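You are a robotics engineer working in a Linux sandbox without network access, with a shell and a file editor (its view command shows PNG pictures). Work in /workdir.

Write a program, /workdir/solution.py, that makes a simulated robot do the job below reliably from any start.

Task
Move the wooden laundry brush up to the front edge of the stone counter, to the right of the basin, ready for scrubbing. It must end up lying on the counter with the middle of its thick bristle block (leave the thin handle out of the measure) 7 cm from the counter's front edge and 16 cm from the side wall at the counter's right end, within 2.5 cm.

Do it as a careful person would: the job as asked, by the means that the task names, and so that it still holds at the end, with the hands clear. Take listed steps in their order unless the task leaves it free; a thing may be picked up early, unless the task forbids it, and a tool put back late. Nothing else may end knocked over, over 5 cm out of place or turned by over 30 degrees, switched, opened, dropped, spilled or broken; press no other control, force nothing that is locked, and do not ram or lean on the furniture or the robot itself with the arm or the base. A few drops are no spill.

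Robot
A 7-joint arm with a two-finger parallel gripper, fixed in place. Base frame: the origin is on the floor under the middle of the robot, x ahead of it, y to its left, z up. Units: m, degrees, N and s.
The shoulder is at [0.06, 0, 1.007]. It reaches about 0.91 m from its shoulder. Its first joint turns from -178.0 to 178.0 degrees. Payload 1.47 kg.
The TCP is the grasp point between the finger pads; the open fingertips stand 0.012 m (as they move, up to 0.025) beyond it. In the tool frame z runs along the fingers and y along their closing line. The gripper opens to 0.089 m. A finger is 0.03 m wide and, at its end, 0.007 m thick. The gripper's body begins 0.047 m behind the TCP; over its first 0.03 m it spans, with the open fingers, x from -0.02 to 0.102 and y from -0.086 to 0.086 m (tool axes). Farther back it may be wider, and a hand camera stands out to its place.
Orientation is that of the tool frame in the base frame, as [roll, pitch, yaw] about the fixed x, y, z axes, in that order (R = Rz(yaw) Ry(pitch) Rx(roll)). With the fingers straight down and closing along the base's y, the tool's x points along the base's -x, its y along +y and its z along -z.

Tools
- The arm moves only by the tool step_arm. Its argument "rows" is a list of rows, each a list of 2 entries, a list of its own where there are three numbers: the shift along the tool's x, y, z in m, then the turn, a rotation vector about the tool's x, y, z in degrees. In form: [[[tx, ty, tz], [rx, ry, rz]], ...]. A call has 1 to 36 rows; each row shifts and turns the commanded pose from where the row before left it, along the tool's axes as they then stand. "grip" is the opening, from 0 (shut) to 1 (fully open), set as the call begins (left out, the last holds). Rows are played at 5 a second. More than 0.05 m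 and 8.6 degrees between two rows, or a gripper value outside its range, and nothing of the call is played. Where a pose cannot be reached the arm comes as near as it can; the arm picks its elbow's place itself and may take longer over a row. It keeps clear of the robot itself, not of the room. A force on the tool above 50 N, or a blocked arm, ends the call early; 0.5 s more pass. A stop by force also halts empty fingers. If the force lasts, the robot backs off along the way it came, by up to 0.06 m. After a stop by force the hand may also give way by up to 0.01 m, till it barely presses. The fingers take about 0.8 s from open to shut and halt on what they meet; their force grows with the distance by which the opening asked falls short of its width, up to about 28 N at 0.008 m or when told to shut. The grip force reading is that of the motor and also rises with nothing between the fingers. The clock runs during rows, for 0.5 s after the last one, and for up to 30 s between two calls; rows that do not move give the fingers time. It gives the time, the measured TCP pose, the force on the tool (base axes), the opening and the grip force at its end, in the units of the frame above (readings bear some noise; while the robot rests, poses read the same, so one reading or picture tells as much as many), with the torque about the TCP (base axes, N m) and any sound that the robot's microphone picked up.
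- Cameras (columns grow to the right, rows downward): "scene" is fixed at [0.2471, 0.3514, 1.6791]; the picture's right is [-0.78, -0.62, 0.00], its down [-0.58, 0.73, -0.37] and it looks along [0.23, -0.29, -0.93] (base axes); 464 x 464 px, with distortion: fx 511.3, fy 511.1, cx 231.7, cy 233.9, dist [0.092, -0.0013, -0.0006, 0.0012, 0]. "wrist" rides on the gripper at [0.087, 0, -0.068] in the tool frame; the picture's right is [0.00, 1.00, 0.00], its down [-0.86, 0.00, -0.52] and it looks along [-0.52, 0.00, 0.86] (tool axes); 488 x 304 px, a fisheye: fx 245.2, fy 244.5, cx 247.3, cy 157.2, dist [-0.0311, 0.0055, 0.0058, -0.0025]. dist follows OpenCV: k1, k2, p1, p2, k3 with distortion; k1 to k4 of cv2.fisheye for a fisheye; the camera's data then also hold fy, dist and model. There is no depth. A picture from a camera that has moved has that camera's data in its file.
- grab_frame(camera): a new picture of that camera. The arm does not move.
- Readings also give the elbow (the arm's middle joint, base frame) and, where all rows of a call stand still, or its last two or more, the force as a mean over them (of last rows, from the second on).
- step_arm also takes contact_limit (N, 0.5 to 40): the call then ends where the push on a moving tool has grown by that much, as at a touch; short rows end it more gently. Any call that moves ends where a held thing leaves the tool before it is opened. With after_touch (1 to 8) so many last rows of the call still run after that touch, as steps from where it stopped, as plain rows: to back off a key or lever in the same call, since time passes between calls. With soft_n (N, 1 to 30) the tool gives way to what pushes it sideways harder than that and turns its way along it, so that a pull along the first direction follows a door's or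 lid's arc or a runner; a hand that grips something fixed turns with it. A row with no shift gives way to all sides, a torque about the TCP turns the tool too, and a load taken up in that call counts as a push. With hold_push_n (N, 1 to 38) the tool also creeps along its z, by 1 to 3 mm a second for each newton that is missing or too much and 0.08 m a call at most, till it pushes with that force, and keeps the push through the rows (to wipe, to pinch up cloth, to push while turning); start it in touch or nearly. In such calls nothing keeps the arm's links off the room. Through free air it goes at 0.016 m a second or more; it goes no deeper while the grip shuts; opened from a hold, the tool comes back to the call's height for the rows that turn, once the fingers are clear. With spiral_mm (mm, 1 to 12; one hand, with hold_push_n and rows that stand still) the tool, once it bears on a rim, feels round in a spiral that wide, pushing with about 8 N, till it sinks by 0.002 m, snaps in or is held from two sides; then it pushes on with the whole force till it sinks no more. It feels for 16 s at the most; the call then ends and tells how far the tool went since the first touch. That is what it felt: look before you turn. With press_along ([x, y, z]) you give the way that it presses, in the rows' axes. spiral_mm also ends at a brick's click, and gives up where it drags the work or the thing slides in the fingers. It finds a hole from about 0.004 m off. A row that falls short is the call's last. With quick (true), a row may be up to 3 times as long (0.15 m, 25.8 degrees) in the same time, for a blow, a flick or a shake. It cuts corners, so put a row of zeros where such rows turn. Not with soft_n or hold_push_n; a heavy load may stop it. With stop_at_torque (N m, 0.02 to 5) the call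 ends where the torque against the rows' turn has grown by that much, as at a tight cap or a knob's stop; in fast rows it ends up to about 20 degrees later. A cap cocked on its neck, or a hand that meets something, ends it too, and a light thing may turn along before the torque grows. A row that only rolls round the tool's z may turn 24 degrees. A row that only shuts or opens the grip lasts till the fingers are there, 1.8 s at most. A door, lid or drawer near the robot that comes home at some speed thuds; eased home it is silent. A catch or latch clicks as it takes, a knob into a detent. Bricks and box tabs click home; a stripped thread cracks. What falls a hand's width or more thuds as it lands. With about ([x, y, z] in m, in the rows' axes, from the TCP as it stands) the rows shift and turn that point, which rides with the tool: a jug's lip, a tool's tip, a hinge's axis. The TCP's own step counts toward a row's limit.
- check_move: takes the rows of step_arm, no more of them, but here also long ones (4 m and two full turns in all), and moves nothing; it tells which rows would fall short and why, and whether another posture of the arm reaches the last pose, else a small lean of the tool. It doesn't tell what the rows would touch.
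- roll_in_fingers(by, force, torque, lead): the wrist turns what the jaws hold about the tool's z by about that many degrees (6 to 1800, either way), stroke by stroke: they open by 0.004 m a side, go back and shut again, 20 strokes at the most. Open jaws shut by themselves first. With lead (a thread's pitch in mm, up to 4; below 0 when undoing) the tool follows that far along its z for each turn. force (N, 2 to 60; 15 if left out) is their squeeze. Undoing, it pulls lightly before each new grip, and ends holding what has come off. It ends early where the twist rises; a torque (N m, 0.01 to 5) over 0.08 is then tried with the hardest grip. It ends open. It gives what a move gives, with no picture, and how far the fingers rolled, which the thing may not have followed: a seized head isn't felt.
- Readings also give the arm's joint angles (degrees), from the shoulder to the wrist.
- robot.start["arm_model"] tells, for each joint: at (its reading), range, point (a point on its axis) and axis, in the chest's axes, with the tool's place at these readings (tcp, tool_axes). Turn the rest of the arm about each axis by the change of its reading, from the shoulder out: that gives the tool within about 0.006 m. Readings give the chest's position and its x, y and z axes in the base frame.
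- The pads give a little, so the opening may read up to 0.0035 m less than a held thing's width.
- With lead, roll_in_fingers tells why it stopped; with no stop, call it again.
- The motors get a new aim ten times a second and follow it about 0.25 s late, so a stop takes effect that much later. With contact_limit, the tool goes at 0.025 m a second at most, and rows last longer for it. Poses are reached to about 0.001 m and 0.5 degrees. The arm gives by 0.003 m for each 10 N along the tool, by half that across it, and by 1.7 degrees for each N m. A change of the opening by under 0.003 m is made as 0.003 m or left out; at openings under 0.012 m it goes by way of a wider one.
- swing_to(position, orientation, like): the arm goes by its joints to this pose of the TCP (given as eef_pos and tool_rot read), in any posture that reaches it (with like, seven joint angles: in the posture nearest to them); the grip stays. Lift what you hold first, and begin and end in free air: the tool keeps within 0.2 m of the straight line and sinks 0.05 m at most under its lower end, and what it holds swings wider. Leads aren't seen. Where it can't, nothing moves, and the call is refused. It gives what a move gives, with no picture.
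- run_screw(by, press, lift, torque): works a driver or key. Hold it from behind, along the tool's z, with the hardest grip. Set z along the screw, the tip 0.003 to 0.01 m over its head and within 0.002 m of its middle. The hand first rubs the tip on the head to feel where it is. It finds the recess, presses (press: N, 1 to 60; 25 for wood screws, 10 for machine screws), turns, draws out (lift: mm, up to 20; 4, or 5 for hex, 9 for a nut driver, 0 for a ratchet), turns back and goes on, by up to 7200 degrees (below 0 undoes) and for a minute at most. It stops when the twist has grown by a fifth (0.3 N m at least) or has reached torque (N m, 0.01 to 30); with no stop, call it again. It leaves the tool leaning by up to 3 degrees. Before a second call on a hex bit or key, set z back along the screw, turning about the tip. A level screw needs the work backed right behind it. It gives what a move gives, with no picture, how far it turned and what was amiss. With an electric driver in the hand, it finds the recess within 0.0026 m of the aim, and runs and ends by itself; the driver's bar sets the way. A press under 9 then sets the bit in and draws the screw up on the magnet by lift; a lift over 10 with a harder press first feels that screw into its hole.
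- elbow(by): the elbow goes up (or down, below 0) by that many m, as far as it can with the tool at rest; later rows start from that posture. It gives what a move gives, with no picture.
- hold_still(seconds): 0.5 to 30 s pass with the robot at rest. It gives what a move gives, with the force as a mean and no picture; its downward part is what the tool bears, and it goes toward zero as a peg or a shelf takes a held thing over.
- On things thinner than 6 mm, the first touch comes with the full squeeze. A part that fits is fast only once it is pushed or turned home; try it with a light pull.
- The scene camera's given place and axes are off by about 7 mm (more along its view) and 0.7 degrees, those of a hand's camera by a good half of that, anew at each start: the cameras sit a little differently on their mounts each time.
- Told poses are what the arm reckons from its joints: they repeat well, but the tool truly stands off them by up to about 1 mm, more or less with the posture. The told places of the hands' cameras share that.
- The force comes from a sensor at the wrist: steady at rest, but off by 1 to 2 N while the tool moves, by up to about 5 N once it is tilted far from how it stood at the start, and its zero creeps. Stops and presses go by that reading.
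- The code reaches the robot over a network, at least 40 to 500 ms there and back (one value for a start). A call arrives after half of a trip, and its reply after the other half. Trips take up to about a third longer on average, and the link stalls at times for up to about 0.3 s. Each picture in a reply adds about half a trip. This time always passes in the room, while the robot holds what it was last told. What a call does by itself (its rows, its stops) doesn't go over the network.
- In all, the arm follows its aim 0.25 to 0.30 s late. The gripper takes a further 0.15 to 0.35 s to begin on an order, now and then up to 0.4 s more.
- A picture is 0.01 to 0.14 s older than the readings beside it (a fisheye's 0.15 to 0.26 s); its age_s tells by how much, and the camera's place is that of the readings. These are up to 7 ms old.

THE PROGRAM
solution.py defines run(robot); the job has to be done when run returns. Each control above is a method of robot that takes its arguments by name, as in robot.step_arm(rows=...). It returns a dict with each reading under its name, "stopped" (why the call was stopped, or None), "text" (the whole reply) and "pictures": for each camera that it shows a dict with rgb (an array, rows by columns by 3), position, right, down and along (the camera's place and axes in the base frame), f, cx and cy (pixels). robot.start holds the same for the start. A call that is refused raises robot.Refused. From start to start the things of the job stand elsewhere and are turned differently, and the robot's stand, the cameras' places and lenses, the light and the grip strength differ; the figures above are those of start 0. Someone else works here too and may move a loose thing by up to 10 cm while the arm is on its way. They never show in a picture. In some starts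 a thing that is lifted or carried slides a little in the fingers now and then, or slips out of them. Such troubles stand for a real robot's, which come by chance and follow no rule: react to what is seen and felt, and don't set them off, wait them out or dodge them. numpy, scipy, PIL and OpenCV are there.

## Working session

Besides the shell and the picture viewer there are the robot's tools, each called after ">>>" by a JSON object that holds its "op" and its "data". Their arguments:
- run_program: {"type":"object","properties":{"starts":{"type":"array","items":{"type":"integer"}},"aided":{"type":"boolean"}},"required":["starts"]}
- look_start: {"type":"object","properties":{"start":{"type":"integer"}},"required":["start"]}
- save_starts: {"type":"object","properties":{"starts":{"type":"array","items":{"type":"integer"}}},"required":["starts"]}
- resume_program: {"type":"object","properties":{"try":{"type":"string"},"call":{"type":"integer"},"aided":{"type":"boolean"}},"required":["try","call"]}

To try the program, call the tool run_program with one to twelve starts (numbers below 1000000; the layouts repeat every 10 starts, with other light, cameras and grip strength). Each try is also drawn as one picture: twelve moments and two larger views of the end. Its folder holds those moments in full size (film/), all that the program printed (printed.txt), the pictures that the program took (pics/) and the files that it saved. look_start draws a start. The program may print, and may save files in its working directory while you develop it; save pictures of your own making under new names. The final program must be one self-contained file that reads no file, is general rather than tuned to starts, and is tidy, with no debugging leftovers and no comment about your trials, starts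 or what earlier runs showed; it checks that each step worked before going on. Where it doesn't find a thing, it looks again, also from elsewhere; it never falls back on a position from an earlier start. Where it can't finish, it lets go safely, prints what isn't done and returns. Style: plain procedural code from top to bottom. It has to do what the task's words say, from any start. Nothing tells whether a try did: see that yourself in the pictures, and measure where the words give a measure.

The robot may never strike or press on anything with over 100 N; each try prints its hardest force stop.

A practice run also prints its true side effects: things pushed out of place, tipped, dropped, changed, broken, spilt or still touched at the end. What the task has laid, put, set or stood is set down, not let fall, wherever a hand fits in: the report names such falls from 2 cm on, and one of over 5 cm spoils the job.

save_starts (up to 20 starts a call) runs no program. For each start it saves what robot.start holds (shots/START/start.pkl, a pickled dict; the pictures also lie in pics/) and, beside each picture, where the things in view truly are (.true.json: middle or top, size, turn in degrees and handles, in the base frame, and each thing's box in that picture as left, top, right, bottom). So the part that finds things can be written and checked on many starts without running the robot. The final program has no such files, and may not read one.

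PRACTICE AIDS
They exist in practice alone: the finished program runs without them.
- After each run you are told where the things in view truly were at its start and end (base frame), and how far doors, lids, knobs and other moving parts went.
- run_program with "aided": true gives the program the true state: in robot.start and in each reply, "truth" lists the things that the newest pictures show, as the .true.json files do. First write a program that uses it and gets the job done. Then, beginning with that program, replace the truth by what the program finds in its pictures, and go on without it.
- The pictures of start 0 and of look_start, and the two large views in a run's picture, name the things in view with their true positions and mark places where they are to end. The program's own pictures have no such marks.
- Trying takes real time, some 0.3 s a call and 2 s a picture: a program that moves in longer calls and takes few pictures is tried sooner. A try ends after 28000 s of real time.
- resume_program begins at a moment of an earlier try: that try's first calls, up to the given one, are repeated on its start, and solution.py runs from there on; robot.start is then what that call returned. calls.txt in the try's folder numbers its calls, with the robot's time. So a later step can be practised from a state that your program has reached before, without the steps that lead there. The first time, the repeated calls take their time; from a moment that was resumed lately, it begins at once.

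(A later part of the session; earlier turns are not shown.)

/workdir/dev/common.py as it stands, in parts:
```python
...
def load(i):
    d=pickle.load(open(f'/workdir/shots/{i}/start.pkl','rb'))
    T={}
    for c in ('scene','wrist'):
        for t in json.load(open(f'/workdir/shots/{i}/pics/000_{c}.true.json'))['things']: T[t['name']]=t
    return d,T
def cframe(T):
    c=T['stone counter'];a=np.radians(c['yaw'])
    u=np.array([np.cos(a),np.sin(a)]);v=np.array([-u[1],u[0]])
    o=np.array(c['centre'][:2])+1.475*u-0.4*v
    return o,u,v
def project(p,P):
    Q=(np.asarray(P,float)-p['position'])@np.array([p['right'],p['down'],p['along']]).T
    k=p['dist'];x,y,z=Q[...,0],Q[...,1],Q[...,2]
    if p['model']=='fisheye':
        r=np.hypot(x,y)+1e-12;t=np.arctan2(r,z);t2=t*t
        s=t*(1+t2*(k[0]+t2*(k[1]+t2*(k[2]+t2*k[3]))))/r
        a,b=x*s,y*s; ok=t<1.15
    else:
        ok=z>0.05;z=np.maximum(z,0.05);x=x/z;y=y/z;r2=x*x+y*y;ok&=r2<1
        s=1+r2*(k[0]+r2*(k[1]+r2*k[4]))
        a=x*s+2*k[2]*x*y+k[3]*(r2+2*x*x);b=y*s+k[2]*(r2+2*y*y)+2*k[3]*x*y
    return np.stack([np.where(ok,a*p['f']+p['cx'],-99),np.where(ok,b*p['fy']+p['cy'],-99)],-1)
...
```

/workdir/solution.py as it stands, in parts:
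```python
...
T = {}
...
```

>>> {"op": "run_program", "data": {"starts": [10,11,27,31,23,25,30,14], "aided": true}}

```text
start 10: the program ran to its end; ended at 46 s after 28 calls; force stops 0; side effects: none; picture: runs/009_start10/film.png
truly, at the start (base frame, m): wooden laundry brush middle [0.57, 0.275, 0.852], turned -35.0 degrees; stone counter middle [-0.237, 1.283, 0.837], turned -45.0 degrees; tissue middle [0.526, 0.04, 1.344], its own corners [[0.573, 0.083, 1.294], [0.478, -0.003, 1.294], [0.483, -0.002, 1.393], [0.567, 0.083, 1.394]], 7% lying open
truly, at the end (base frame, m): wooden laundry brush middle [0.475, 0.104, 0.852], turned -45.0 degrees; stone counter middle [-0.237, 1.283, 0.837], turned -45.0 degrees; tissue middle [0.526, 0.04, 1.344], its own corners [[0.573, 0.083, 1.294], [0.478, -0.003, 1.294], [0.483, -0.002, 1.393], [0.567, 0.083, 1.394]], 7% lying open; pink face wash bottle middle [0.583, 0.485, 0.888], turned -95.0 degrees; dry shampoo can middle [0.757, 0.386, 0.96], turned 65.0 degrees; big detergent jug middle [0.151, 0.447, 0.952], turned -52.0 degrees; tooth glass middle [0.666, 0.477, 0.883], turned -45.0 degrees
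truly, parts that move: pink face wash bottle lid turns from 0 (shut) to 150 (open) degrees: 118 at the start, 118 to 118 on the way, 118 at the end; basin tap lever turns from 0 (shut) to 28 (open) degrees: -0 at the start, -0 to -0 on the way, -0 at the end; dry shampoo nozzle slides from 0 (shut) to 4 (open) mm: -0 at the start, -0 to -0 on the way, -0 at the end
elbow [-43. -42.  15. 122.  10.  98. 116.] 0.083 0.263
elbow [-29. -36.   8. 121.   5.  95. 124.] 0.036 0.283
elbow [  26.  -15.   10.  111.    3.   84. -107.] 0.015 0.4
lean 0.0 at -0.21228215495967281 0.2542249252504982
lean 2.626722409223689 at -0.2082020206437648 0.31329503682729265
END -0.15886107677623876 0.0697811331858822

start 11: the program ran to its end; ended at 40 s after 30 calls; force stops 2, the hardest at 66 N; side effects: none; picture: runs/009_start11/film.png
truly, at the start (base frame, m): wooden laundry brush middle [0.609, 0.275, 0.852], turned -35.0 degrees; stone counter middle [-0.273, 1.248, 0.837], turned -45.0 degrees; tissue middle [0.49, 0.005, 1.344], its own corners [[0.538, 0.048, 1.294], [0.443, -0.039, 1.294], [0.448, -0.038, 1.393], [0.532, 0.048, 1.394]], 7% lying open; silicone face scrubber middle [0.568, 0.019, 1.309], turned -135.0 degrees; spare key middle [0.646, 0.097, 1.291], turned -135.0 degrees; hanging tissue pack middle [0.494, 0.002, 1.568], turned -135.0 degrees
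truly, at the end (base frame, m): wooden laundry brush middle [0.609, 0.275, 0.852], turned -35.0 degrees; stone counter middle [-0.273, 1.248, 0.837], turned -45.0 degrees; silicone face scrubber middle [0.568, 0.019, 1.309], turned -135.0 degrees; tissue middle [0.49, 0.005, 1.344], its own corners [[0.538, 0.048, 1.294], [0.443, -0.039, 1.294], [0.448, -0.038, 1.393], [0.532, 0.048, 1.394]], 7% lying open; spare key middle [0.646, 0.097, 1.291], turned -135.0 degrees; pink face wash bottle middle [0.556, 0.441, 0.888], turned -95.0 degrees; dry shampoo can middle [0.73, 0.342, 0.96], turned 65.0 degrees; comb middle [0.688, 0.328, 1.199], turned 60.0 degrees; tooth glass middle [0.639, 0.433, 0.883], turned -45.0 degrees; big detergent jug middle [0.117, 0.421, 0.952], turned -47.0 degrees
truly, parts that move: sliding bathroom door slides from 0 (shut) to 658 (open) mm: 658 at the start, 658 to 658 on the way, 658 at the end; pink face wash bottle lid turns from 0 (shut) to 150 (open) degrees: 118 at the start, 118 to 118 on the way, 118 at the end; basin tap lever turns from 0 (shut) to 28 (open) degrees: -0 at the start, -0 to -0 on the way, -0 at the end
elbow [-77. -52.  30. 120.  24. 106.  96.] 0.191 0.262
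elbow [-45. -38.  18. 120.  11.  97. 116.] 0.083 0.282
elbow [-30. -35.  10. 120.   6.  93. 125.] 0.042 0.296
short [0.41  0.257 1.08 ] [0.3496, -0.0766, 1.1224] [-30.3, -36.9, 10.7, 123.9, 5.2, 89.2, 125.5] stopped in row 3: the force on the tool passed its limit at 50 N (the  []
short [ 0.35  -0.077  1.122] [0.3367, -0.0877, 1.1176] [-9.4, -38.8, -7.6, 126.4, -0.5, 88.4, 42.0] stopped in row 14: the force on the tool passed its limit at 66 N (the []
short [0.41  0.257 1.1  ] [0.3947, 0.2335, 1.0972] [-107.6, -94.3, 25.9, 98.2, 79.5, 154.0, 175.5]  ["out of reach, approached as far as the arm can: row 20 (row 20: the arm would meet the robot's body; short by 0.009 m and 4.0 degrees)"]
elbow [-108.  -94.   26.   98.   80.  154.  176.] 0.162 0.408
short [0.452 0.212 0.945] [0.3868, 0.111, 1.0306] [-113.3, -107.9, 28.3, 121.5, 69.8, 148.7, 169.3] stopped in row 4: the arm was blocked; the commanded pose is now the m ['out of reach, approached as far as the arm can: row 3 (row 3: joint 2, 7 at its end (1 is at the shoulder); short by 0.004 m and 0.0 degrees)']
lean 6.323610948052978 at -0.18399788371221076 0.3320066711810185
short [0.585 0.28  0.94 ] [0.3998, 0.1216, 1.026] [-113.4, -108.4, 28.9, 120.4, 73.8, 149.0, 172.4] stopped in row 3: the arm was blocked; the commanded pose is now the m ["out of reach, approached as far as the arm can: row 2 (row 2: the arm would meet the robot's body; short by 0.015 m and 1.0 degrees)"]
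short [0.591 0.286 0.878] [0.4154, 0.1349, 1.0141] [-120.0, -113.2, 23.9, 119.5, 82.5, 155.5, 175.2]  ["out of reach, approached as far as the arm can: row 1 (row 1: the arm would meet the robot's body; short by 0.006 m and 0.0 degrees)"]
short [0.424 0.085 0.878] [0.4157, 0.124, 0.9889] [-116.4, -115.7, 29.1, 123.3, 82.7, 152.0, 175.2]  ['out of reach, approached as far as the arm can: row 2 (row 2: joint 2, 7 at its end (1 is at the shoulder); short by 0.01 m and 0.0 degrees)']
END -0.18399788371221076 0.3320066711810185

start 27: the program ran to its end; ended at 45 s after 26 calls; force stops 0; side effects: none; picture: runs/009_start27/film.png
truly, at the start (base frame, m): wooden laundry brush middle [0.548, 0.221, 0.852], turned -35.0 degrees; stone counter middle [-0.237, 1.213, 0.837], turned -45.0 degrees; tissue middle [0.526, -0.03, 1.344], its own corners [[0.573, 0.013, 1.294], [0.478, -0.074, 1.294], [0.483, -0.073, 1.393], [0.567, 0.013, 1.394]], 7% lying open; sliding bathroom door middle [0.797, -0.117, 1.034], slid to 0.658 (shut 0.0, open 0.658)
truly, at the end (base frame, m): wooden laundry brush middle [0.475, 0.035, 0.852], turned -45.0 degrees; stone counter middle [-0.237, 1.213, 0.837], turned -45.0 degrees; tissue middle [0.526, -0.03, 1.344], its own corners [[0.573, 0.013, 1.294], [0.478, -0.074, 1.294], [0.483, -0.073, 1.393], [0.567, 0.013, 1.394]], 7% lying open; pink face wash bottle lid middle [0.668, 0.354, 0.955], turned to 118.0 degrees (shut 0.0, open 150.0); pink face wash bottle middle [0.641, 0.356, 0.888], turned -95.0 degrees; toothbrush middle [0.735, 0.329, 0.929], turned -47.0 degrees; dry shampoo can middle [0.815, 0.257, 0.96], turned 65.0 degrees; tooth glass middle [0.724, 0.348, 0.883], turned -45.0 degrees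; big detergent jug middle [0.151, 0.377, 0.952], turned -52.0 degrees; tooth glass middle [0.668, 0.41, 0.883], turned -45.0 degrees
truly, parts that move: sliding bathroom door slides from 0 (shut) to 658 (open) mm: 658 at the start, 658 to 658 on the way, 658 at the end; pink face wash bottle lid turns from 0 (shut) to 150 (open) degrees: 118 at the start, 118 to 118 on the way, 118 at the end; basin tap lever turns from 0 (shut) to 28 (open) degrees: -0 at the start, -0 to -0 on the way, -0 at the end
elbow [-43. -35.  21. 122.  12.  92. 116.] 0.086 0.306
elbow [-26. -29.  11. 119.   6.  90. 124.] 0.037 0.326
elbow [  38.  -23.   -3.  118.   -1.   86. -103.] -0.006 0.355
lean 0.0 at -0.2391522126447614 0.24998228456337887
END -0.1595681835574252 0.07048823996706863

start 31: the program ran to its end; ended at 35 s after 31 calls; force stops 2, the hardest at 63 N; side effects: none; picture: runs/009_start31/film.png
truly, at the start (base frame, m): wooden laundry brush middle [0.609, 0.275, 0.852], turned -35.0 degrees; stone counter middle [-0.273, 1.248, 0.837], turned -45.0 degrees; tissue middle [0.49, 0.005, 1.344], its own corners [[0.538, 0.048, 1.294], [0.443, -0.039, 1.294], [0.448, -0.038, 1.393], [0.532, 0.048, 1.394]], 7% lying open; silicone face scrubber middle [0.568, 0.019, 1.309], turned -135.0 degrees
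truly, at the end (base frame, m): wooden laundry brush middle [0.609, 0.275, 0.852], turned -35.0 degrees; stone counter middle [-0.273, 1.248, 0.837], turned -45.0 degrees; silicone face scrubber middle [0.568, 0.019, 1.309], turned -135.0 degrees; tissue middle [0.49, 0.005, 1.344], its own corners [[0.538, 0.048, 1.294], [0.443, -0.039, 1.294], [0.448, -0.038, 1.393], [0.532, 0.048, 1.394]], 7% lying open; spare key middle [0.646, 0.097, 1.291], turned -135.0 degrees; pink face wash bottle middle [0.556, 0.441, 0.888], turned -95.0 degrees; dry shampoo can middle [0.73, 0.342, 0.96], turned 65.0 degrees; comb middle [0.688, 0.328, 1.199], turned 60.0 degrees; tooth glass middle [0.639, 0.433, 0.883], turned -45.0 degrees; big detergent jug middle [0.116, 0.421, 0.952], turned -47.0 degrees
truly, parts that move: sliding bathroom door slides from 0 (shut) to 658 (open) mm: 658 at the start, 658 to 658 on the way, 658 at the end; pink face wash bottle lid turns from 0 (shut) to 150 (open) degrees: 118 at the start, 118 to 118 on the way, 118 at the end; basin tap lever turns from 0 (shut) to 28 (open) degrees: -0 at the start, -0 to -0 on the way, -0 at the end
elbow [-78. -55.  32. 134.  26.  96.  97.] 0.194 0.264
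elbow [-78. -50.  34. 131.  26.  93. 100.] 0.179 0.285
elbow [-42. -36.  14. 130.   8.  84. 121.] 0.057 0.304
short [ 0.359 -0.124  1.071] [0.3531, -0.1218, 1.0689] [-42.8, -34.8, 14.7, 130.8, 8.8, 81.0, 121.5]  []
short [0.41  0.257 1.069] [0.3523, -0.1184, 1.0707] [-42.6, -34.1, 14.2, 129.8, 9.6, 82.8, 121.4] stopped in row 4: the force on the tool passed its limit at 53 N (the  []
short [ 0.352 -0.118  1.071] [0.3407, -0.1379, 1.0695] [-37.5, -33.7, 6.0, 130.6, 7.4, 82.2, 94.9] stopped in row 6: the force on the tool passed its limit at 63 N (the  []
short [0.41  0.257 1.1  ] [0.3915, 0.2229, 1.092] [-109.1, -96.4, 24.3, 101.0, 78.9, 155.2, 175.4]  ['out of reach, approached as far as the arm can: row 13 (row 13: joint 7 at its end (1 is at the shoulder); short by 0.01 m and 2.0 degrees)']
elbow [-109.  -96.   24.  101.   79.  155.  175.] 0.161 0.399
short [0.452 0.212 0.945] [0.3797, 0.1049, 1.0387] [-114.7, -106.7, 27.3, 120.8, 67.1, 149.7, 165.8] stopped in row 3: the arm was blocked; the commanded pose is now the m ['out of reach, approached as far as the arm can: row 3 (row 3: joint 2, 7 at its end (1 is at the shoulder); short by 0.004 m and 0.0 degrees)']
lean 6.323610948052978 at -0.18399788371221076 0.3320066711810185
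short [0.585 0.28  0.94 ] [0.3894, 0.1131, 1.0345] [-114.6, -107.2, 27.7, 120.3, 70.5, 150.0, 168.7] stopped in row 2: the arm was blocked; the commanded pose is now the m []
short [0.591 0.286 0.878] [0.4169, 0.1356, 1.0141] [-119.7, -112.5, 24.8, 118.9, 82.7, 155.6, 175.5]  ["out of reach, approached as far as the arm can: row 1 (row 1: the arm would meet the robot's body; short by 0.006 m and 0.0 degrees)"]
short [0.424 0.085 0.878] [0.4176, 0.1258, 0.9891] [-117.1, -115.8, 28.7, 123.1, 83.7, 152.8, 175.6]  ['out of reach, approached as far as the arm can: row 2 (row 2: joint 2, 7 at its end (1 is at the shoulder); short by 0.01 m and 0.0 degrees)']
END -0.18399788371221076 0.3320066711810185

start 23: the program ran to its end; ended at 47 s after 29 calls; force stops 0; side effects: none; picture: runs/009_start23/film.png
truly, at the start (base frame, m): wooden laundry brush middle [0.633, 0.139, 0.852], turned -35.0 degrees; stone counter middle [-0.202, 1.177, 0.837], turned -45.0 degrees; tissue middle [0.561, -0.066, 1.344], its own corners [[0.609, -0.023, 1.294], [0.514, -0.109, 1.294], [0.519, -0.108, 1.393], [0.603, -0.023, 1.394]], 7% lying open; silicone face scrubber middle [0.639, -0.051, 1.309], turned -135.0 degrees; hanging tissue pack middle [0.564, -0.069, 1.568], turned -135.0 degrees
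truly, at the end (base frame, m): wooden laundry brush middle [0.51, -0.001, 0.852], turned -45.0 degrees; stone counter middle [-0.202, 1.177, 0.837], turned -45.0 degrees; silicone face scrubber middle [0.639, -0.051, 1.309], turned -135.0 degrees; tissue middle [0.561, -0.066, 1.344], its own corners [[0.609, -0.023, 1.294], [0.514, -0.109, 1.294], [0.519, -0.108, 1.393], [0.603, -0.023, 1.394]], 7% lying open; pink face wash bottle middle [0.667, 0.33, 0.888], turned -95.0 degrees; toothbrush middle [0.76, 0.304, 0.929], turned -47.0 degrees; dry shampoo can middle [0.84, 0.232, 0.96], turned 65.0 degrees; tooth glass middle [0.749, 0.323, 0.883], turned -45.0 degrees; big detergent jug middle [0.187, 0.341, 0.952], turned -52.0 degrees
truly, parts that move: sliding bathroom door slides from 0 (shut) to 658 (open) mm: 658 at the start, 658 to 658 on the way, 658 at the end; pink face wash bottle lid turns from 0 (shut) to 150 (open) degrees: 118 at the start, 118 to 118 on the way, 118 at the end; basin tap lever turns from 0 (shut) to 28 (open) degrees: -0 at the start, -0 to -0 on the way, -0 at the end; dry shampoo nozzle slides from 0 (shut) to 4 (open) mm: -0 at the start, -0 to -0 on the way, -0 at the end
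elbow [-37. -33.  16. 120.   8.  92. 120.] 0.06 0.31
elbow [-37. -29.  17. 117.   8.  91. 121.] 0.055 0.33
elbow [-38. -25.  18. 114.   8.  90. 122.] 0.048 0.35
elbow [  11.  -14.   10.  110.    3.   84. -106.] 0.013 0.406
lean 0.0 at -0.17126996165085287 0.25281071168812513
END -0.15956818355742514 0.07048823996706872

start 25: the program ran to its end; ended at 40 s after 30 calls; force stops 2, the hardest at 65 N; side effects: none; picture: runs/009_start25/film.png
truly, at the start (base frame, m): wooden laundry brush middle [0.582, 0.185, 0.852], turned -35.0 degrees; stone counter middle [-0.237, 1.213, 0.837], turned -45.0 degrees; silicone face scrubber middle [0.603, -0.016, 1.309], turned -135.0 degrees
truly, at the end (base frame, m): wooden laundry brush middle [0.582, 0.185, 0.852], turned -35.0 degrees; stone counter middle [-0.237, 1.213, 0.837], turned -45.0 degrees; silicone face scrubber middle [0.603, -0.016, 1.309], turned -135.0 degrees; pink face wash bottle middle [0.629, 0.368, 0.888], turned -95.0 degrees; spare key middle [0.681, 0.062, 1.291], turned -135.0 degrees; toothbrush middle [0.722, 0.342, 0.929], turned -47.0 degrees; dry shampoo can middle [0.802, 0.27, 0.96], turned 65.0 degrees; tooth glass middle [0.711, 0.361, 0.883], turned -45.0 degrees; big detergent jug middle [0.158, 0.389, 0.952], turned -42.0 degrees
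truly, parts that move: sliding bathroom door slides from 0 (shut) to 658 (open) mm: 658 at the start, 658 to 658 on the way, 658 at the end; pink face wash bottle lid turns from 0 (shut) to 150 (open) degrees: 118 at the start, 118 to 118 on the way, 118 at the end; dry shampoo nozzle slides from 0 (shut) to 4 (open) mm: -0 at the start, -0 to -0 on the way, -0 at the end
elbow [-53. -35.  16. 134.   9.  80. 121.] 0.058 0.31
elbow [-53. -31.  16. 131.   8.  79. 121.] 0.052 0.33
elbow [-54. -27.  17. 128.   8.  78. 122.] 0.046 0.35
short [0.384 0.182 1.048] [0.3828, -0.1229, 1.05] [-47.8, -29.1, 19.8, 129.0, 12.6, 78.2, 120.9] stopped in row 7: the force on the tool passed its limit at 55 N (the  []
short [ 0.383 -0.123  1.05 ] [0.3656, -0.1428, 1.0482] [-43.5, -30.9, 11.6, 132.1, 11.7, 76.4, 95.9] stopped in row 6: the force on the tool passed its limit at 65 N (the  []
short [0.384 0.182 1.1  ] [0.3709, 0.1564, 1.0939] [-93.1, -86.8, 36.9, 111.3, 59.3, 135.6, 175.9] stopped in row 13: the arm was blocked; the commanded pose is now the  ["out of reach, approached as far as the arm can: row 12 (row 12: the arm would meet the robot's body; short by 0.008 m and 2.0 degrees)"]
elbow [-93. -87.  37. 111.  59. 136. 176.] 0.236 0.348
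short [0.403 0.05  1.055] [0.3713, 0.1529, 1.0942] [-93.8, -87.0, 36.6, 111.5, 59.4, 135.9, 175.2] stopped in row 2: the arm was blocked (upper arm on something outside) []
short [0.488 0.177 0.945] [0.3738, 0.1553, 1.0925] [-94.2, -87.6, 36.5, 111.7, 60.4, 136.1, 175.1] stopped in row 2: the arm was blocked; the commanded pose is now the m []
lean 0.0 at -0.18965473796170312 0.2485680710010057
short [0.565 0.197 0.939] [0.3778, 0.1558, 1.0912] [-94.8, -87.8, 36.7, 111.3, 61.1, 136.2, 175.3] stopped in row 2: the arm was blocked (upper arm on something outside) []
short [0.565 0.197 0.876] [0.3846, 0.1568, 1.0857] [-95.8, -88.5, 37.2, 111.3, 62.8, 136.4, 175.4] stopped in row 3: the arm was blocked; the commanded pose is now the m []
short [0.46  0.05  0.878] [0.3854, 0.1552, 1.0833] [-95.8, -88.6, 37.5, 111.7, 62.9, 136.2, 175.3] stopped in row 2: the arm was blocked; the commanded pose is now the m []
END -0.18965473796170312 0.2485680710010057

start 30: the program ran to its end; ended at 38 s after 25 calls; force stops 0; side effects: none; picture: runs/009_start30/film.png
truly, at the start (base frame, m): wooden laundry brush middle [0.57, 0.274, 0.852], turned -35.0 degrees; stone counter middle [-0.237, 1.283, 0.837], turned -45.0 degrees; tissue middle [0.526, 0.04, 1.344], its own corners [[0.573, 0.083, 1.294], [0.478, -0.003, 1.294], [0.483, -0.003, 1.393], [0.567, 0.083, 1.394]], 7% lying open; bathroom door thumb turn middle [0.562, -0.305, 0.954], turned to 90.0 degrees (shut 0.0, open 90.0); sliding bathroom door middle [0.797, -0.047, 1.034], slid to 0.658 (shut 0.0, open 0.658)
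truly, at the end (base frame, m): wooden laundry brush middle [0.474, 0.106, 0.852], turned -45.0 degrees; stone counter middle [-0.237, 1.283, 0.837], turned -45.0 degrees; tissue middle [0.526, 0.04, 1.344], its own corners [[0.573, 0.083, 1.294], [0.478, -0.003, 1.294], [0.483, -0.003, 1.393], [0.567, 0.083, 1.394]], 7% lying open; dry shampoo can middle [0.757, 0.385, 0.96], turned 65.0 degrees; pink face wash bottle middle [0.583, 0.484, 0.888], turned -95.0 degrees; big detergent jug middle [0.152, 0.447, 0.952], turned -52.0 degrees; tooth glass middle [0.666, 0.477, 0.883], turned -45.0 degrees
truly, parts that move: bathroom door thumb turn turns from 0 (shut) to 90 (open) degrees: 90 at the start, 90 to 90 on the way, 90 at the end; sliding bathroom door slides from 0 (shut) to 658 (open) mm: 658 at the start, 658 to 658 on the way, 658 at the end; pink face wash bottle lid turns from 0 (shut) to 150 (open) degrees: 118 at the start, 118 to 118 on the way, 118 at the end; dry shampoo nozzle slides from 0 (shut) to 4 (open) mm: -0 at the start, -0 to -0 on the way, -0 at the end; basin tap lever turns from 0 (shut) to 28 (open) degrees: -0 at the start, -0 to -0 on the way, -0 at the end
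elbow [  11.  -33.   -9.  130.   -5.   83. -124.] -0.034 0.311
elbow [  26.  -15.   10.  111.    3.   84. -106.] 0.015 0.4
lean 0.0 at -0.21157504817848627 0.2535178184693117
END -0.16098239711979842 0.07048823996706874

start 14: the program ran to its end; ended at 49 s after 25 calls; force stops 0; side effects: none; picture: runs/009_start14/film.png
truly, at the start (base frame, m): wooden laundry brush middle [0.688, 0.216, 0.852], turned -35.0 degrees; stone counter middle [-0.202, 1.248, 0.837], turned -45.0 degrees; tissue middle [0.561, 0.005, 1.344], its own corners [[0.609, 0.048, 1.294], [0.514, -0.039, 1.294], [0.519, -0.038, 1.393], [0.603, 0.048, 1.394]], 7% lying open; silicone face scrubber middle [0.639, 0.019, 1.309], turned -135.0 degrees; spare key middle [0.716, 0.097, 1.291], turned -135.0 degrees
truly, at the end (base frame, m): wooden laundry brush middle [0.511, 0.068, 0.852], turned -45.0 degrees; stone counter middle [-0.202, 1.248, 0.837], turned -45.0 degrees; silicone face scrubber middle [0.639, 0.019, 1.309], turned -135.0 degrees; tissue middle [0.561, 0.005, 1.344], its own corners [[0.609, 0.048, 1.294], [0.514, -0.039, 1.294], [0.519, -0.038, 1.393], [0.603, 0.048, 1.394]], 7% lying open; spare key middle [0.716, 0.097, 1.291], turned -135.0 degrees; pink face wash bottle middle [0.662, 0.406, 0.888], turned -95.0 degrees; toothbrush middle [0.755, 0.379, 0.929], turned -47.0 degrees; dry shampoo can middle [0.836, 0.307, 0.96], turned 65.0 degrees; tooth glass middle [0.744, 0.398, 0.883], turned -45.0 degrees; big detergent jug middle [0.187, 0.412, 0.952], turned -52.0 degrees
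truly, parts that move: pink face wash bottle lid turns from 0 (shut) to 150 (open) degrees: 118 at the start, 118 to 118 on the way, 118 at the end; basin tap lever turns from 0 (shut) to 28 (open) degrees: -0 at the start, -0 to -0 on the way, -0 at the end; dry shampoo nozzle slides from 0 (shut) to 4 (open) mm: -0 at the start, -0 to -0 on the way, -0 at the end
elbow [  21.  -35.  -20.  123.  -12.   90. -117.] -0.079 0.31
elbow [  38.   -3.   -9.   99.   -0.   85. -104.] -0.002 0.46
lean 0.0 at -0.13662172937271208 0.2959442253405045
END -0.15744686321386553 0.06978113318588221
```

```bash
cd /workdir; cp solution.py dev/aided.py; cat > dev/vision.py <<'E'
import cv2
import numpy as np
from scipy.optimize import minimize

UP = np.array([0.0, 0.0, 1.0])
SHOULDER = np.array([0.06, 0.0, 0.0])
USUAL_HEIGHT = 0.85
USUAL_UPSTAND = 0.05
BLOCK_LENGTH, BLOCK_WIDTH = 0.118, 0.034
HANDLE_LENGTH, HANDLE_WIDTH = 0.042, 0.018
WOOD_LOW, WOOD_HIGH = 0.017, 0.030


def unit(angle):
    return np.array([np.cos(angle), np.sin(angle), 0.0])


def wrap(angle):
    return (angle + np.pi) % (2 * np.pi) - np.pi


def polar(point):
    x, y = (point - SHOULDER)[:2]
    return np.hypot(x, y), np.arctan2(y, x)


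def prepare(picture):
    """Adds two maps to a picture: how tan each pixel is (wood is, stone isn't) and how light."""
    rgb = cv2.GaussianBlur(picture["rgb"].astype(np.float32), (0, 0), 0.8)
    red, green, blue = cv2.split(rgb + 12)
    tan = np.log(np.minimum(red, green) / blue)
    light = np.log((red + green + blue) / 3)
    glare = rgb[..., 2] > 248
    if glare.any():
        tan[glare] = np.percentile(tan[~glare & (light >= np.median(light[~glare]))], 20)
    black = light < np.percentile(light, 90) - 1.35
    tan[cv2.dilate(black.astype(np.uint8), np.ones((5, 5), np.uint8)) > 0] = np.nan
    return dict(picture, tan=tan, light=light)


def project(picture, points):
    """Pixel columns and rows of points in the base frame; -9 for those out of sight."""
    axes = np.array([picture["right"], picture["down"], picture["along"]])
    x, y, z = np.moveaxis((points - picture["position"]) @ axes.T, -1, 0)
    k = picture["dist"]
    side = np.hypot(x, y) + 1e-9
    angle = np.arctan2(side, z)
    if picture["model"] == "fisheye":
        scale = angle * np.polyval([k[3], k[2], k[1], k[0], 1], angle ** 2) / side
        x, y, seen = x * scale, y * scale, angle < 1.1
    else:
        x, y, seen = x / np.maximum(z, 0.01), y / np.maximum(z, 0.01), angle < 0.8
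        r2 = x * x + y * y
        scale = np.polyval([k[4], k[1], k[0], 1], r2)
        x, y = (x * scale + 2 * k[2] * x * y + k[3] * (r2 + 2 * x * x),
                y * scale + 2 * k[3] * x * y + k[2] * (r2 + 2 * y * y))
    return (np.where(seen, picture["f"] * x + picture["cx"], -9).astype(np.float32),
            np.where(seen, picture["fy"] * y + picture["cy"], -9).astype(np.float32))


def sample(picture, points):
    """Tan and light at a 2D array of points; NaN where the picture doesn't show them."""
    columns, rows = project(picture, points)
    return [cv2.remap(picture[name], columns, rows, cv2.INTER_LINEAR, borderValue=np.nan)
            for name in ("tan", "light")]


def grid(origin, angle, along, across):
    """Level points round origin: rows go across the given direction, columns along it."""
    return (origin + along[None, :, None] * unit(angle)
            + across[:, None, None] * unit(angle + np.pi / 2))


def patch_mean(values, cell, along, across):
    """For each cell, the mean over a rectangle placed relative to it; NaN if mostly unseen."""
    size = tuple(max(1, round((high - low) / cell)) for low, high in (along, across))
    shift = np.float32([[1, 0, -np.mean(along) / cell], [0, 1, -np.mean(across) / cell]])
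    seen = np.isfinite(values)
    total, share = (cv2.warpAffine(cv2.blur(a.astype(np.float32), size), shift, values.shape[::-1])
                    for a in (np.where(seen, values, 0), seen))
    return np.where(share > 0.3, total / np.maximum(share, 0.3), np.nan)


def brush_candidates(picture, middle, span):
    """The places within span of middle that look most like a tan bar on a plainer ground."""
    cell, end = 0.005, BLOCK_LENGTH / 2
    steps = np.arange(-span, span, cell)
    found = []
    for angle in np.radians(np.arange(0, 180, 10)):
        points = grid(middle, angle, steps, steps)
        tan = sample(picture, points + WOOD_HIGH * UP)[0]
        inside = [patch_mean(tan, cell, (x - 0.017, x + 0.017), (-0.008, 0.008))
                  for x in (-0.035, 0.0, 0.035)]
        around = [patch_mean(tan, cell, (x - 0.03, x + 0.03), (y - 0.007, y + 0.007))
                  for x in (-0.03, 0.03) for y in (-0.037, 0.037)]
        for way in (1, -1):
            butt = -way * (end + 0.02)
            behind = patch_mean(tan, cell, (butt - 0.007, butt + 0.007), (-0.012, 0.012))
            score = np.nan_to_num(np.min(inside, axis=0) - np.fmax.reduce(around + [behind]), nan=-1)
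            best = np.unravel_index(score.argmax(), score.shape)
            found.append((score[best], points[best], angle + (way < 0) * np.pi))
    return [item[1:] for item in sorted(found, key=lambda item: -item[0])[:6] if item[0] > 0.02]


def outline_match(picture, middle, angle, gap):
    """How well the brush's outline at this place follows an edge of tan wood, from -1 to 1."""
    end, tip = BLOCK_LENGTH / 2, BLOCK_LENGTH / 2 + HANDLE_LENGTH
    marks = [(-end, y, -1, 0) for y in np.linspace(-0.01, 0.01, 10)]
    marks += [(tip, y, 1, 0) for y in np.linspace(-0.004, 0.004, 4)]
    for side in (-1, 1):
        marks += [(x, side * BLOCK_WIDTH / 2, 0, side) for x in np.linspace(-0.05, 0.05, 14)]
        marks += [(x, side * HANDLE_WIDTH / 2, 0, side) for x in np.linspace(end + 0.012, tip - 0.006, 7)]
        marks += [(end, side * 0.0135, 1, 0)] * 2
    axes = np.array([unit(angle), unit(angle + np.pi / 2)])
    points, normals = middle + np.array(marks)[:, :2] @ axes, np.array(marks)[:, 2:] @ axes
    facing = ((picture["position"] - points) * normals).sum(axis=1) > 0
    points[:, 2] += np.where(facing, WOOD_LOW, WOOD_HIGH)
    inner, outer = sample(picture, np.array([points - gap * normals, points + gap * normals]))[0]
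    step = np.tanh((inner - outer) / 0.1)
    return np.nansum(step) / max(np.isfinite(step).sum(), 0.6 * len(step))


def fit_brush(picture, middle, angle):
    """Refines a guess of the block's middle (on the counter) and of the way the handle points."""
    best = np.array([middle[0], middle[1], angle])
    for gap in (0.007, 0.003):
        simplex = best + np.vstack([np.zeros(3), np.diag([gap, gap, 12 * gap])])
        best = minimize(lambda p: -outline_match(picture, np.array([p[0], p[1], middle[2]]), p[2], gap),
                        best, method="Nelder-Mead",
                        options={"initial_simplex": simplex, "xatol": 5e-4, "fatol": 1e-3}).x
    middle = np.array([best[0], best[1], middle[2]])
    return {"middle": middle, "angle": best[2], "match": outline_match(picture, middle, best[2], 0.004)}


def find_brush(picture, middle, span):
    fits = [fit_brush(picture, *guess) for guess in brush_candidates(picture, middle, span)]
    return max(fits, key=lambda fit: fit["match"], default=None)


def edge_strength(picture, origin, outward, offsets, along, drop):
    """For level lines at these offsets from origin: how clearly the stone ends there.

    Past the line the colour turns tan and, where the surface drops away, darker.
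    """
    gap = 2 * (offsets[1] - offsets[0])
    wider = np.concatenate([offsets[:2] - gap, offsets, offsets[-2:] + gap])
    tan, light = sample(picture, grid(origin, outward, wider, along))
    tanner, darker = tan[:, 4:] - tan[:, :-4], light[:, :-4] - light[:, 4:]
    if drop:
        step = np.tanh(np.nan_to_num(tanner) / 0.15 + darker / 0.6)
        step[np.isnan(tan[:, :-4])] = np.nan
    else:
        step = np.tanh((tanner - 0.08 * np.abs(darker)) / 0.08)
    return np.nansum(step, axis=0) / np.maximum(np.isfinite(step).sum(axis=0), 0.5 * len(along))


def rough_counter(picture, brush, heading):
    """The counter's corner from one picture, taking usual heights."""
    fronts, walls = np.arange(0.02, 0.55, 0.003), np.arange(0.02, 0.42, 0.003)
    best = (-np.inf,)
    for angle in heading + np.radians(np.arange(-36, 37, 1.0)):
        front = edge_strength(picture, brush, angle - np.pi / 2, fronts, np.linspace(-0.2, 0.1, 40), True)
        wall = edge_strength(picture, brush + USUAL_UPSTAND * UP, angle, walls, np.linspace(-0.24, 0.1, 40), False)
        if front.max() + wall.max() > best[0]:
            corner = brush + walls[wall.argmax()] * unit(angle) + fronts[front.argmax()] * unit(angle - np.pi / 2)
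            best = (front.max() + wall.max(), {"corner": corner, "angle": angle, "match": min(front.max(), wall.max())})
    return best[1]


def fit_line(pictures, origin, outward, along, drop, heights, turns):
    """The level line near origin on which all pictures agree: (strength, turn, offset, height)."""
    offsets = np.arange(-0.06, 0.06, 0.002)
    best = (-np.inf,)
    for turn in turns:
        for height in heights:
            each = np.array([edge_strength(picture, origin + height * UP, outward + turn, offsets, along, drop)
                             for picture in pictures])
            i = each.mean(axis=0).argmax()
            best = max(best, (each[:, i].mean(), turn, offsets[i], height, np.round(each[:, i], 2).tolist()))
    return best


def fit_counter(pictures, guess):
    """Triangulates the front edge and the line where the stone meets the side wall."""
    corner, angle = guess["corner"], guess["angle"]
    for turns, heights in ((np.arange(-4, 4.1, 1.0), np.arange(-0.06, 0.061, 0.006)),
                           (np.arange(-1, 1.1, 0.25), np.arange(-0.01, 0.011, 0.002))):
        middle = corner - 0.18 * unit(angle)
        edge, turn, offset, height, e1 = fit_line(pictures, middle, angle - np.pi / 2, np.linspace(-0.15, 0.13, 40),
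                                              True, heights, np.radians(turns))
        angle += turn
        corner = middle + 0.18 * unit(angle) + offset * unit(angle - np.pi / 2) + height * UP
    wall, _, offset, up, e2 = fit_line(pictures, corner, angle, np.linspace(0.015, 0.32, 60),
                                  False, np.arange(0.03, 0.081, 0.002), [0.0])
    return {"corner": corner + offset * unit(angle), "angle": angle, "match": min(edge, wall), "dbg": (round(up, 3), e1, e2)}
E
cat > dev/t3.py <<'E'
import sys,time;sys.path.insert(0,'dev')
from common import load,cframe,pickle,glob
from vision import *
def truthb(r):
    b=[t for t in r['truth'] if t['name']=='wooden laundry brush']
    if not b: return None
    a=np.radians(b[0]['yaw']);return np.array([*b[0]['centre'][:2],0.835])-0.021*unit(a),a
def err(f,t):
    if f is None or t is None: return 'None'
    e=(f['middle']-t[0])*1000;return "(%.0f %.0f %.0fd m%.2f)"%(e@unit(t[1]),e@unit(t[1]+np.pi/2),np.degrees(wrap(f['angle']-t[1])),f['match'])
for fn in sorted(glob.glob(sys.argv[1])):
    L=pickle.load(open(fn,'rb'));D=dict(L);T={t['name']:t for t in D['start']['truth']}
    o,u,v=cframe(T);a=np.radians(T['stone counter']['yaw'])
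    ce=lambda c:"(u%.0f v%.0f z%.0f %.1fd m%.2f)"%((c['corner'][:2]-o)@u*1000,(c['corner'][:2]-o)@v*1000,(c['corner'][2]-.835)*1000,np.degrees(c['angle']-a),c['match'])
    P={n:prepare(r['pictures']['wrist']) for n,r in D.items() if 'wrist' in r['pictures']}
    t=time.time()
    b=truthb(D['start'])[0];b[2]=0.85
    c=rough_counter(P['A'],b,polar(b)[1]-np.radians(68))
    f=fit_counter([P[n] for n in 'ABC'],c)
    print(fn[5:-8],ce(c),ce(f),f['dbg'],'%.1fs'%(time.time()-t))
    mid=f['corner']-0.2*unit(a)+0.24*unit(a+np.pi/2)
    print('    ',*[n+err(find_brush(P[n],mid,0.36),truthb(D[n])) for n in ('A','C','low','end')],'around',err(fit_brush(P['around'],truthb(D['around'])[0]+[0,0,f['corner'][2]-.835],truthb(D['around'])[1]),truthb(D['around'])))
E
python3 dev/t3.py 'runs/00[89]_start*/log.pkl' 2>&1 | grep -v -A1 -E "XXXX" | head -60
```

```text
008_start10 (u-1 v-109 z15 1.2d m0.44) (u-31 v-113 z65 -0.5d m0.38) (np.float64(0.03), [0.38, 0.38, 0.38], [0.34, 0.42, 0.41]) 0.3s
     A(-179 -589 -150d m0.25) C(-181 -577 -140d m0.42) low(75 231 43d m0.34) end(-9 6 4d m0.39) around (-3 1 1d m0.01)
008_start12 (u-15 v9 z15 -0.5d m0.51) (u-1 v1 z-3 -0.5d m0.39) (np.float64(0.056), [0.83, 0.77, 0.63], [0.43, 0.47, 0.28]) 0.2s
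     A(2 1 -1d m0.88) C(6 1 -1d m0.86) low(1 2 -0d m0.94) end(1 1 -1d m0.93) around (4 1 -0d m0.88)
008_start18 (u-36 v7 z15 -0.8d m0.61) (u-4 v-7 z-13 -0.6d m0.45) (np.float64(0.054), [0.68, 0.88, 0.61], [0.48, 0.51, 0.34]) 0.2s
     A(1 -10 -0d m0.87) C(7 -9 -3d m0.73) low(45 -7 174d m0.63) end(47 -4 -174d m0.63) around (5 -5 0d m0.91)
008_start27 (u-27 v6 z15 -0.7d m0.51) (u-5 v1 z-5 -0.2d m0.36) (np.float64(0.056), [0.84, 0.74, 0.83], [0.38, 0.44, 0.27]) 0.2s
     A(-106 254 90d m0.68) C(5 1 -0d m0.92) low(4 2 -0d m0.90) end(44 -1 174d m0.60) around (4 2 1d m0.88)
008_start38 (u-24 v10 z15 -0.8d m0.58) (u-4 v-1 z-5 -0.3d m0.46) (np.float64(0.056), [0.69, 0.87, 0.62], [0.48, 0.55, 0.34]) 0.3s
     A(-1 -0 0d m0.88) C(-6 2 3d m0.73) low(0 -0 -0d m0.93) end(53 3 -172d m0.56) around (1 -1 -1d m0.91)
008_start49 (u-17 v-0 z15 0.1d m0.53) (u-3 v-8 z1 -0.4d m0.40) (np.float64(0.054), [0.82, 0.9, 0.64], [0.39, 0.5, 0.3]) 0.2s
     A(-161 211 87d m0.62) C(-3 -5 -1d m0.87) low(-1 -7 -0d m0.94) end(-1 -6 -1d m0.92) around (2 -6 -1d m0.89)
009_start10 (u-14 v7 z15 0.2d m0.56) (u-4 v1 z1 0.2d m0.40) (np.float64(0.056), [0.74, 0.79, 0.64], [0.42, 0.5, 0.3]) 0.3s
     A(-215 269 82d m0.68) C(39 3 -174d m0.70) low(-1 -1 1d m0.93) end(-2 -0 0d m0.92) around (1 -1 0d m0.87)
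009_start11 (u-15 v4 z15 -0.6d m0.60) (u-11 v-1 z3 -0.4d m0.51) (np.float64(0.06), [0.93, 0.63, 0.87], [0.48, 0.52, 0.54]) 0.2s
     A(-255 195 99d m0.68) C(1 2 -1d m0.76) low(1 2 -1d m0.78) end(1 3 -1d m0.74) around (1 1 -1d m0.78)
009_start14 (u-3 v1 z15 0.5d m0.55) (u-3 v-6 z7 -0.5d m0.39) (np.float64(0.054), [0.87, 0.78, 0.62], [0.41, 0.5, 0.26]) 0.3s
     A(-233 229 78d m0.68) C(-12 -2 2d m0.78) low(40 -1 -175d m0.71) end(-2 -2 -0d m0.94) around (0 -2 -0d m0.84)
009_start23 (u-18 v8 z15 0.2d m0.51) (u-1 v-1 z-7 -0.3d m0.38) (np.float64(0.058), [0.83, 0.8, 0.61], [0.4, 0.45, 0.29]) 0.2s
     A(-189 263 93d m0.72) C(11 -3 -0d m0.84) low(47 -1 -174d m0.66) end(46 -4 174d m0.62) around (8 -2 -1d m0.91)
009_start25 (u-20 v2 z15 -0.7d m0.57) (u-78 v9 z45 -0.2d m0.52) (np.float64(0.062), [0.93, 0.93, 0.93], [0.51, 0.53, 0.52]) 0.3s
     A(-180 218 76d m0.76) C(-179 217 76d m0.76) low(-179 217 75d m0.76) end(-7 -35 179d m0.54) around (29 -7 -7d m0.14)
009_start27 (u-23 v9 z15 0.3d m0.52) (u-3 v0 z-7 0.1d m0.39) (np.float64(0.058), [0.81, 0.81, 0.61], [0.39, 0.5, 0.27]) 0.3s
     A(-104 250 89d m0.54) C(23 2 -0d m0.64) low(46 -0 174d m0.60) end(59 5 -172d m0.59) around (5 1 1d m0.87)
009_start30 (u-15 v-3 z15 -0.9d m0.52) (u1 v-7 z-3 -0.6d m0.36) (np.float64(0.056), [0.75, 0.83, 0.67], [0.35, 0.44, 0.29]) 0.2s
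     A(-219 258 98d m0.68) C(20 -5 1d m0.76) low(45 -3 -173d m0.63) end(4 -6 -0d m0.93) around (4 -5 -1d m0.85)
009_start31 (u-18 v10 z15 -0.6d m0.56) (u-14 v-2 z-15 -0.6d m0.50) (np.float64(0.078), [0.93, 0.64, 0.89], [0.46, 0.49, 0.54]) 0.3s
     A(-245 203 104d m0.72) C(16 10 -1d m0.75) low(15 10 -1d m0.75) end(14 12 -2d m0.72) around (15 10 -1d m0.77)
```

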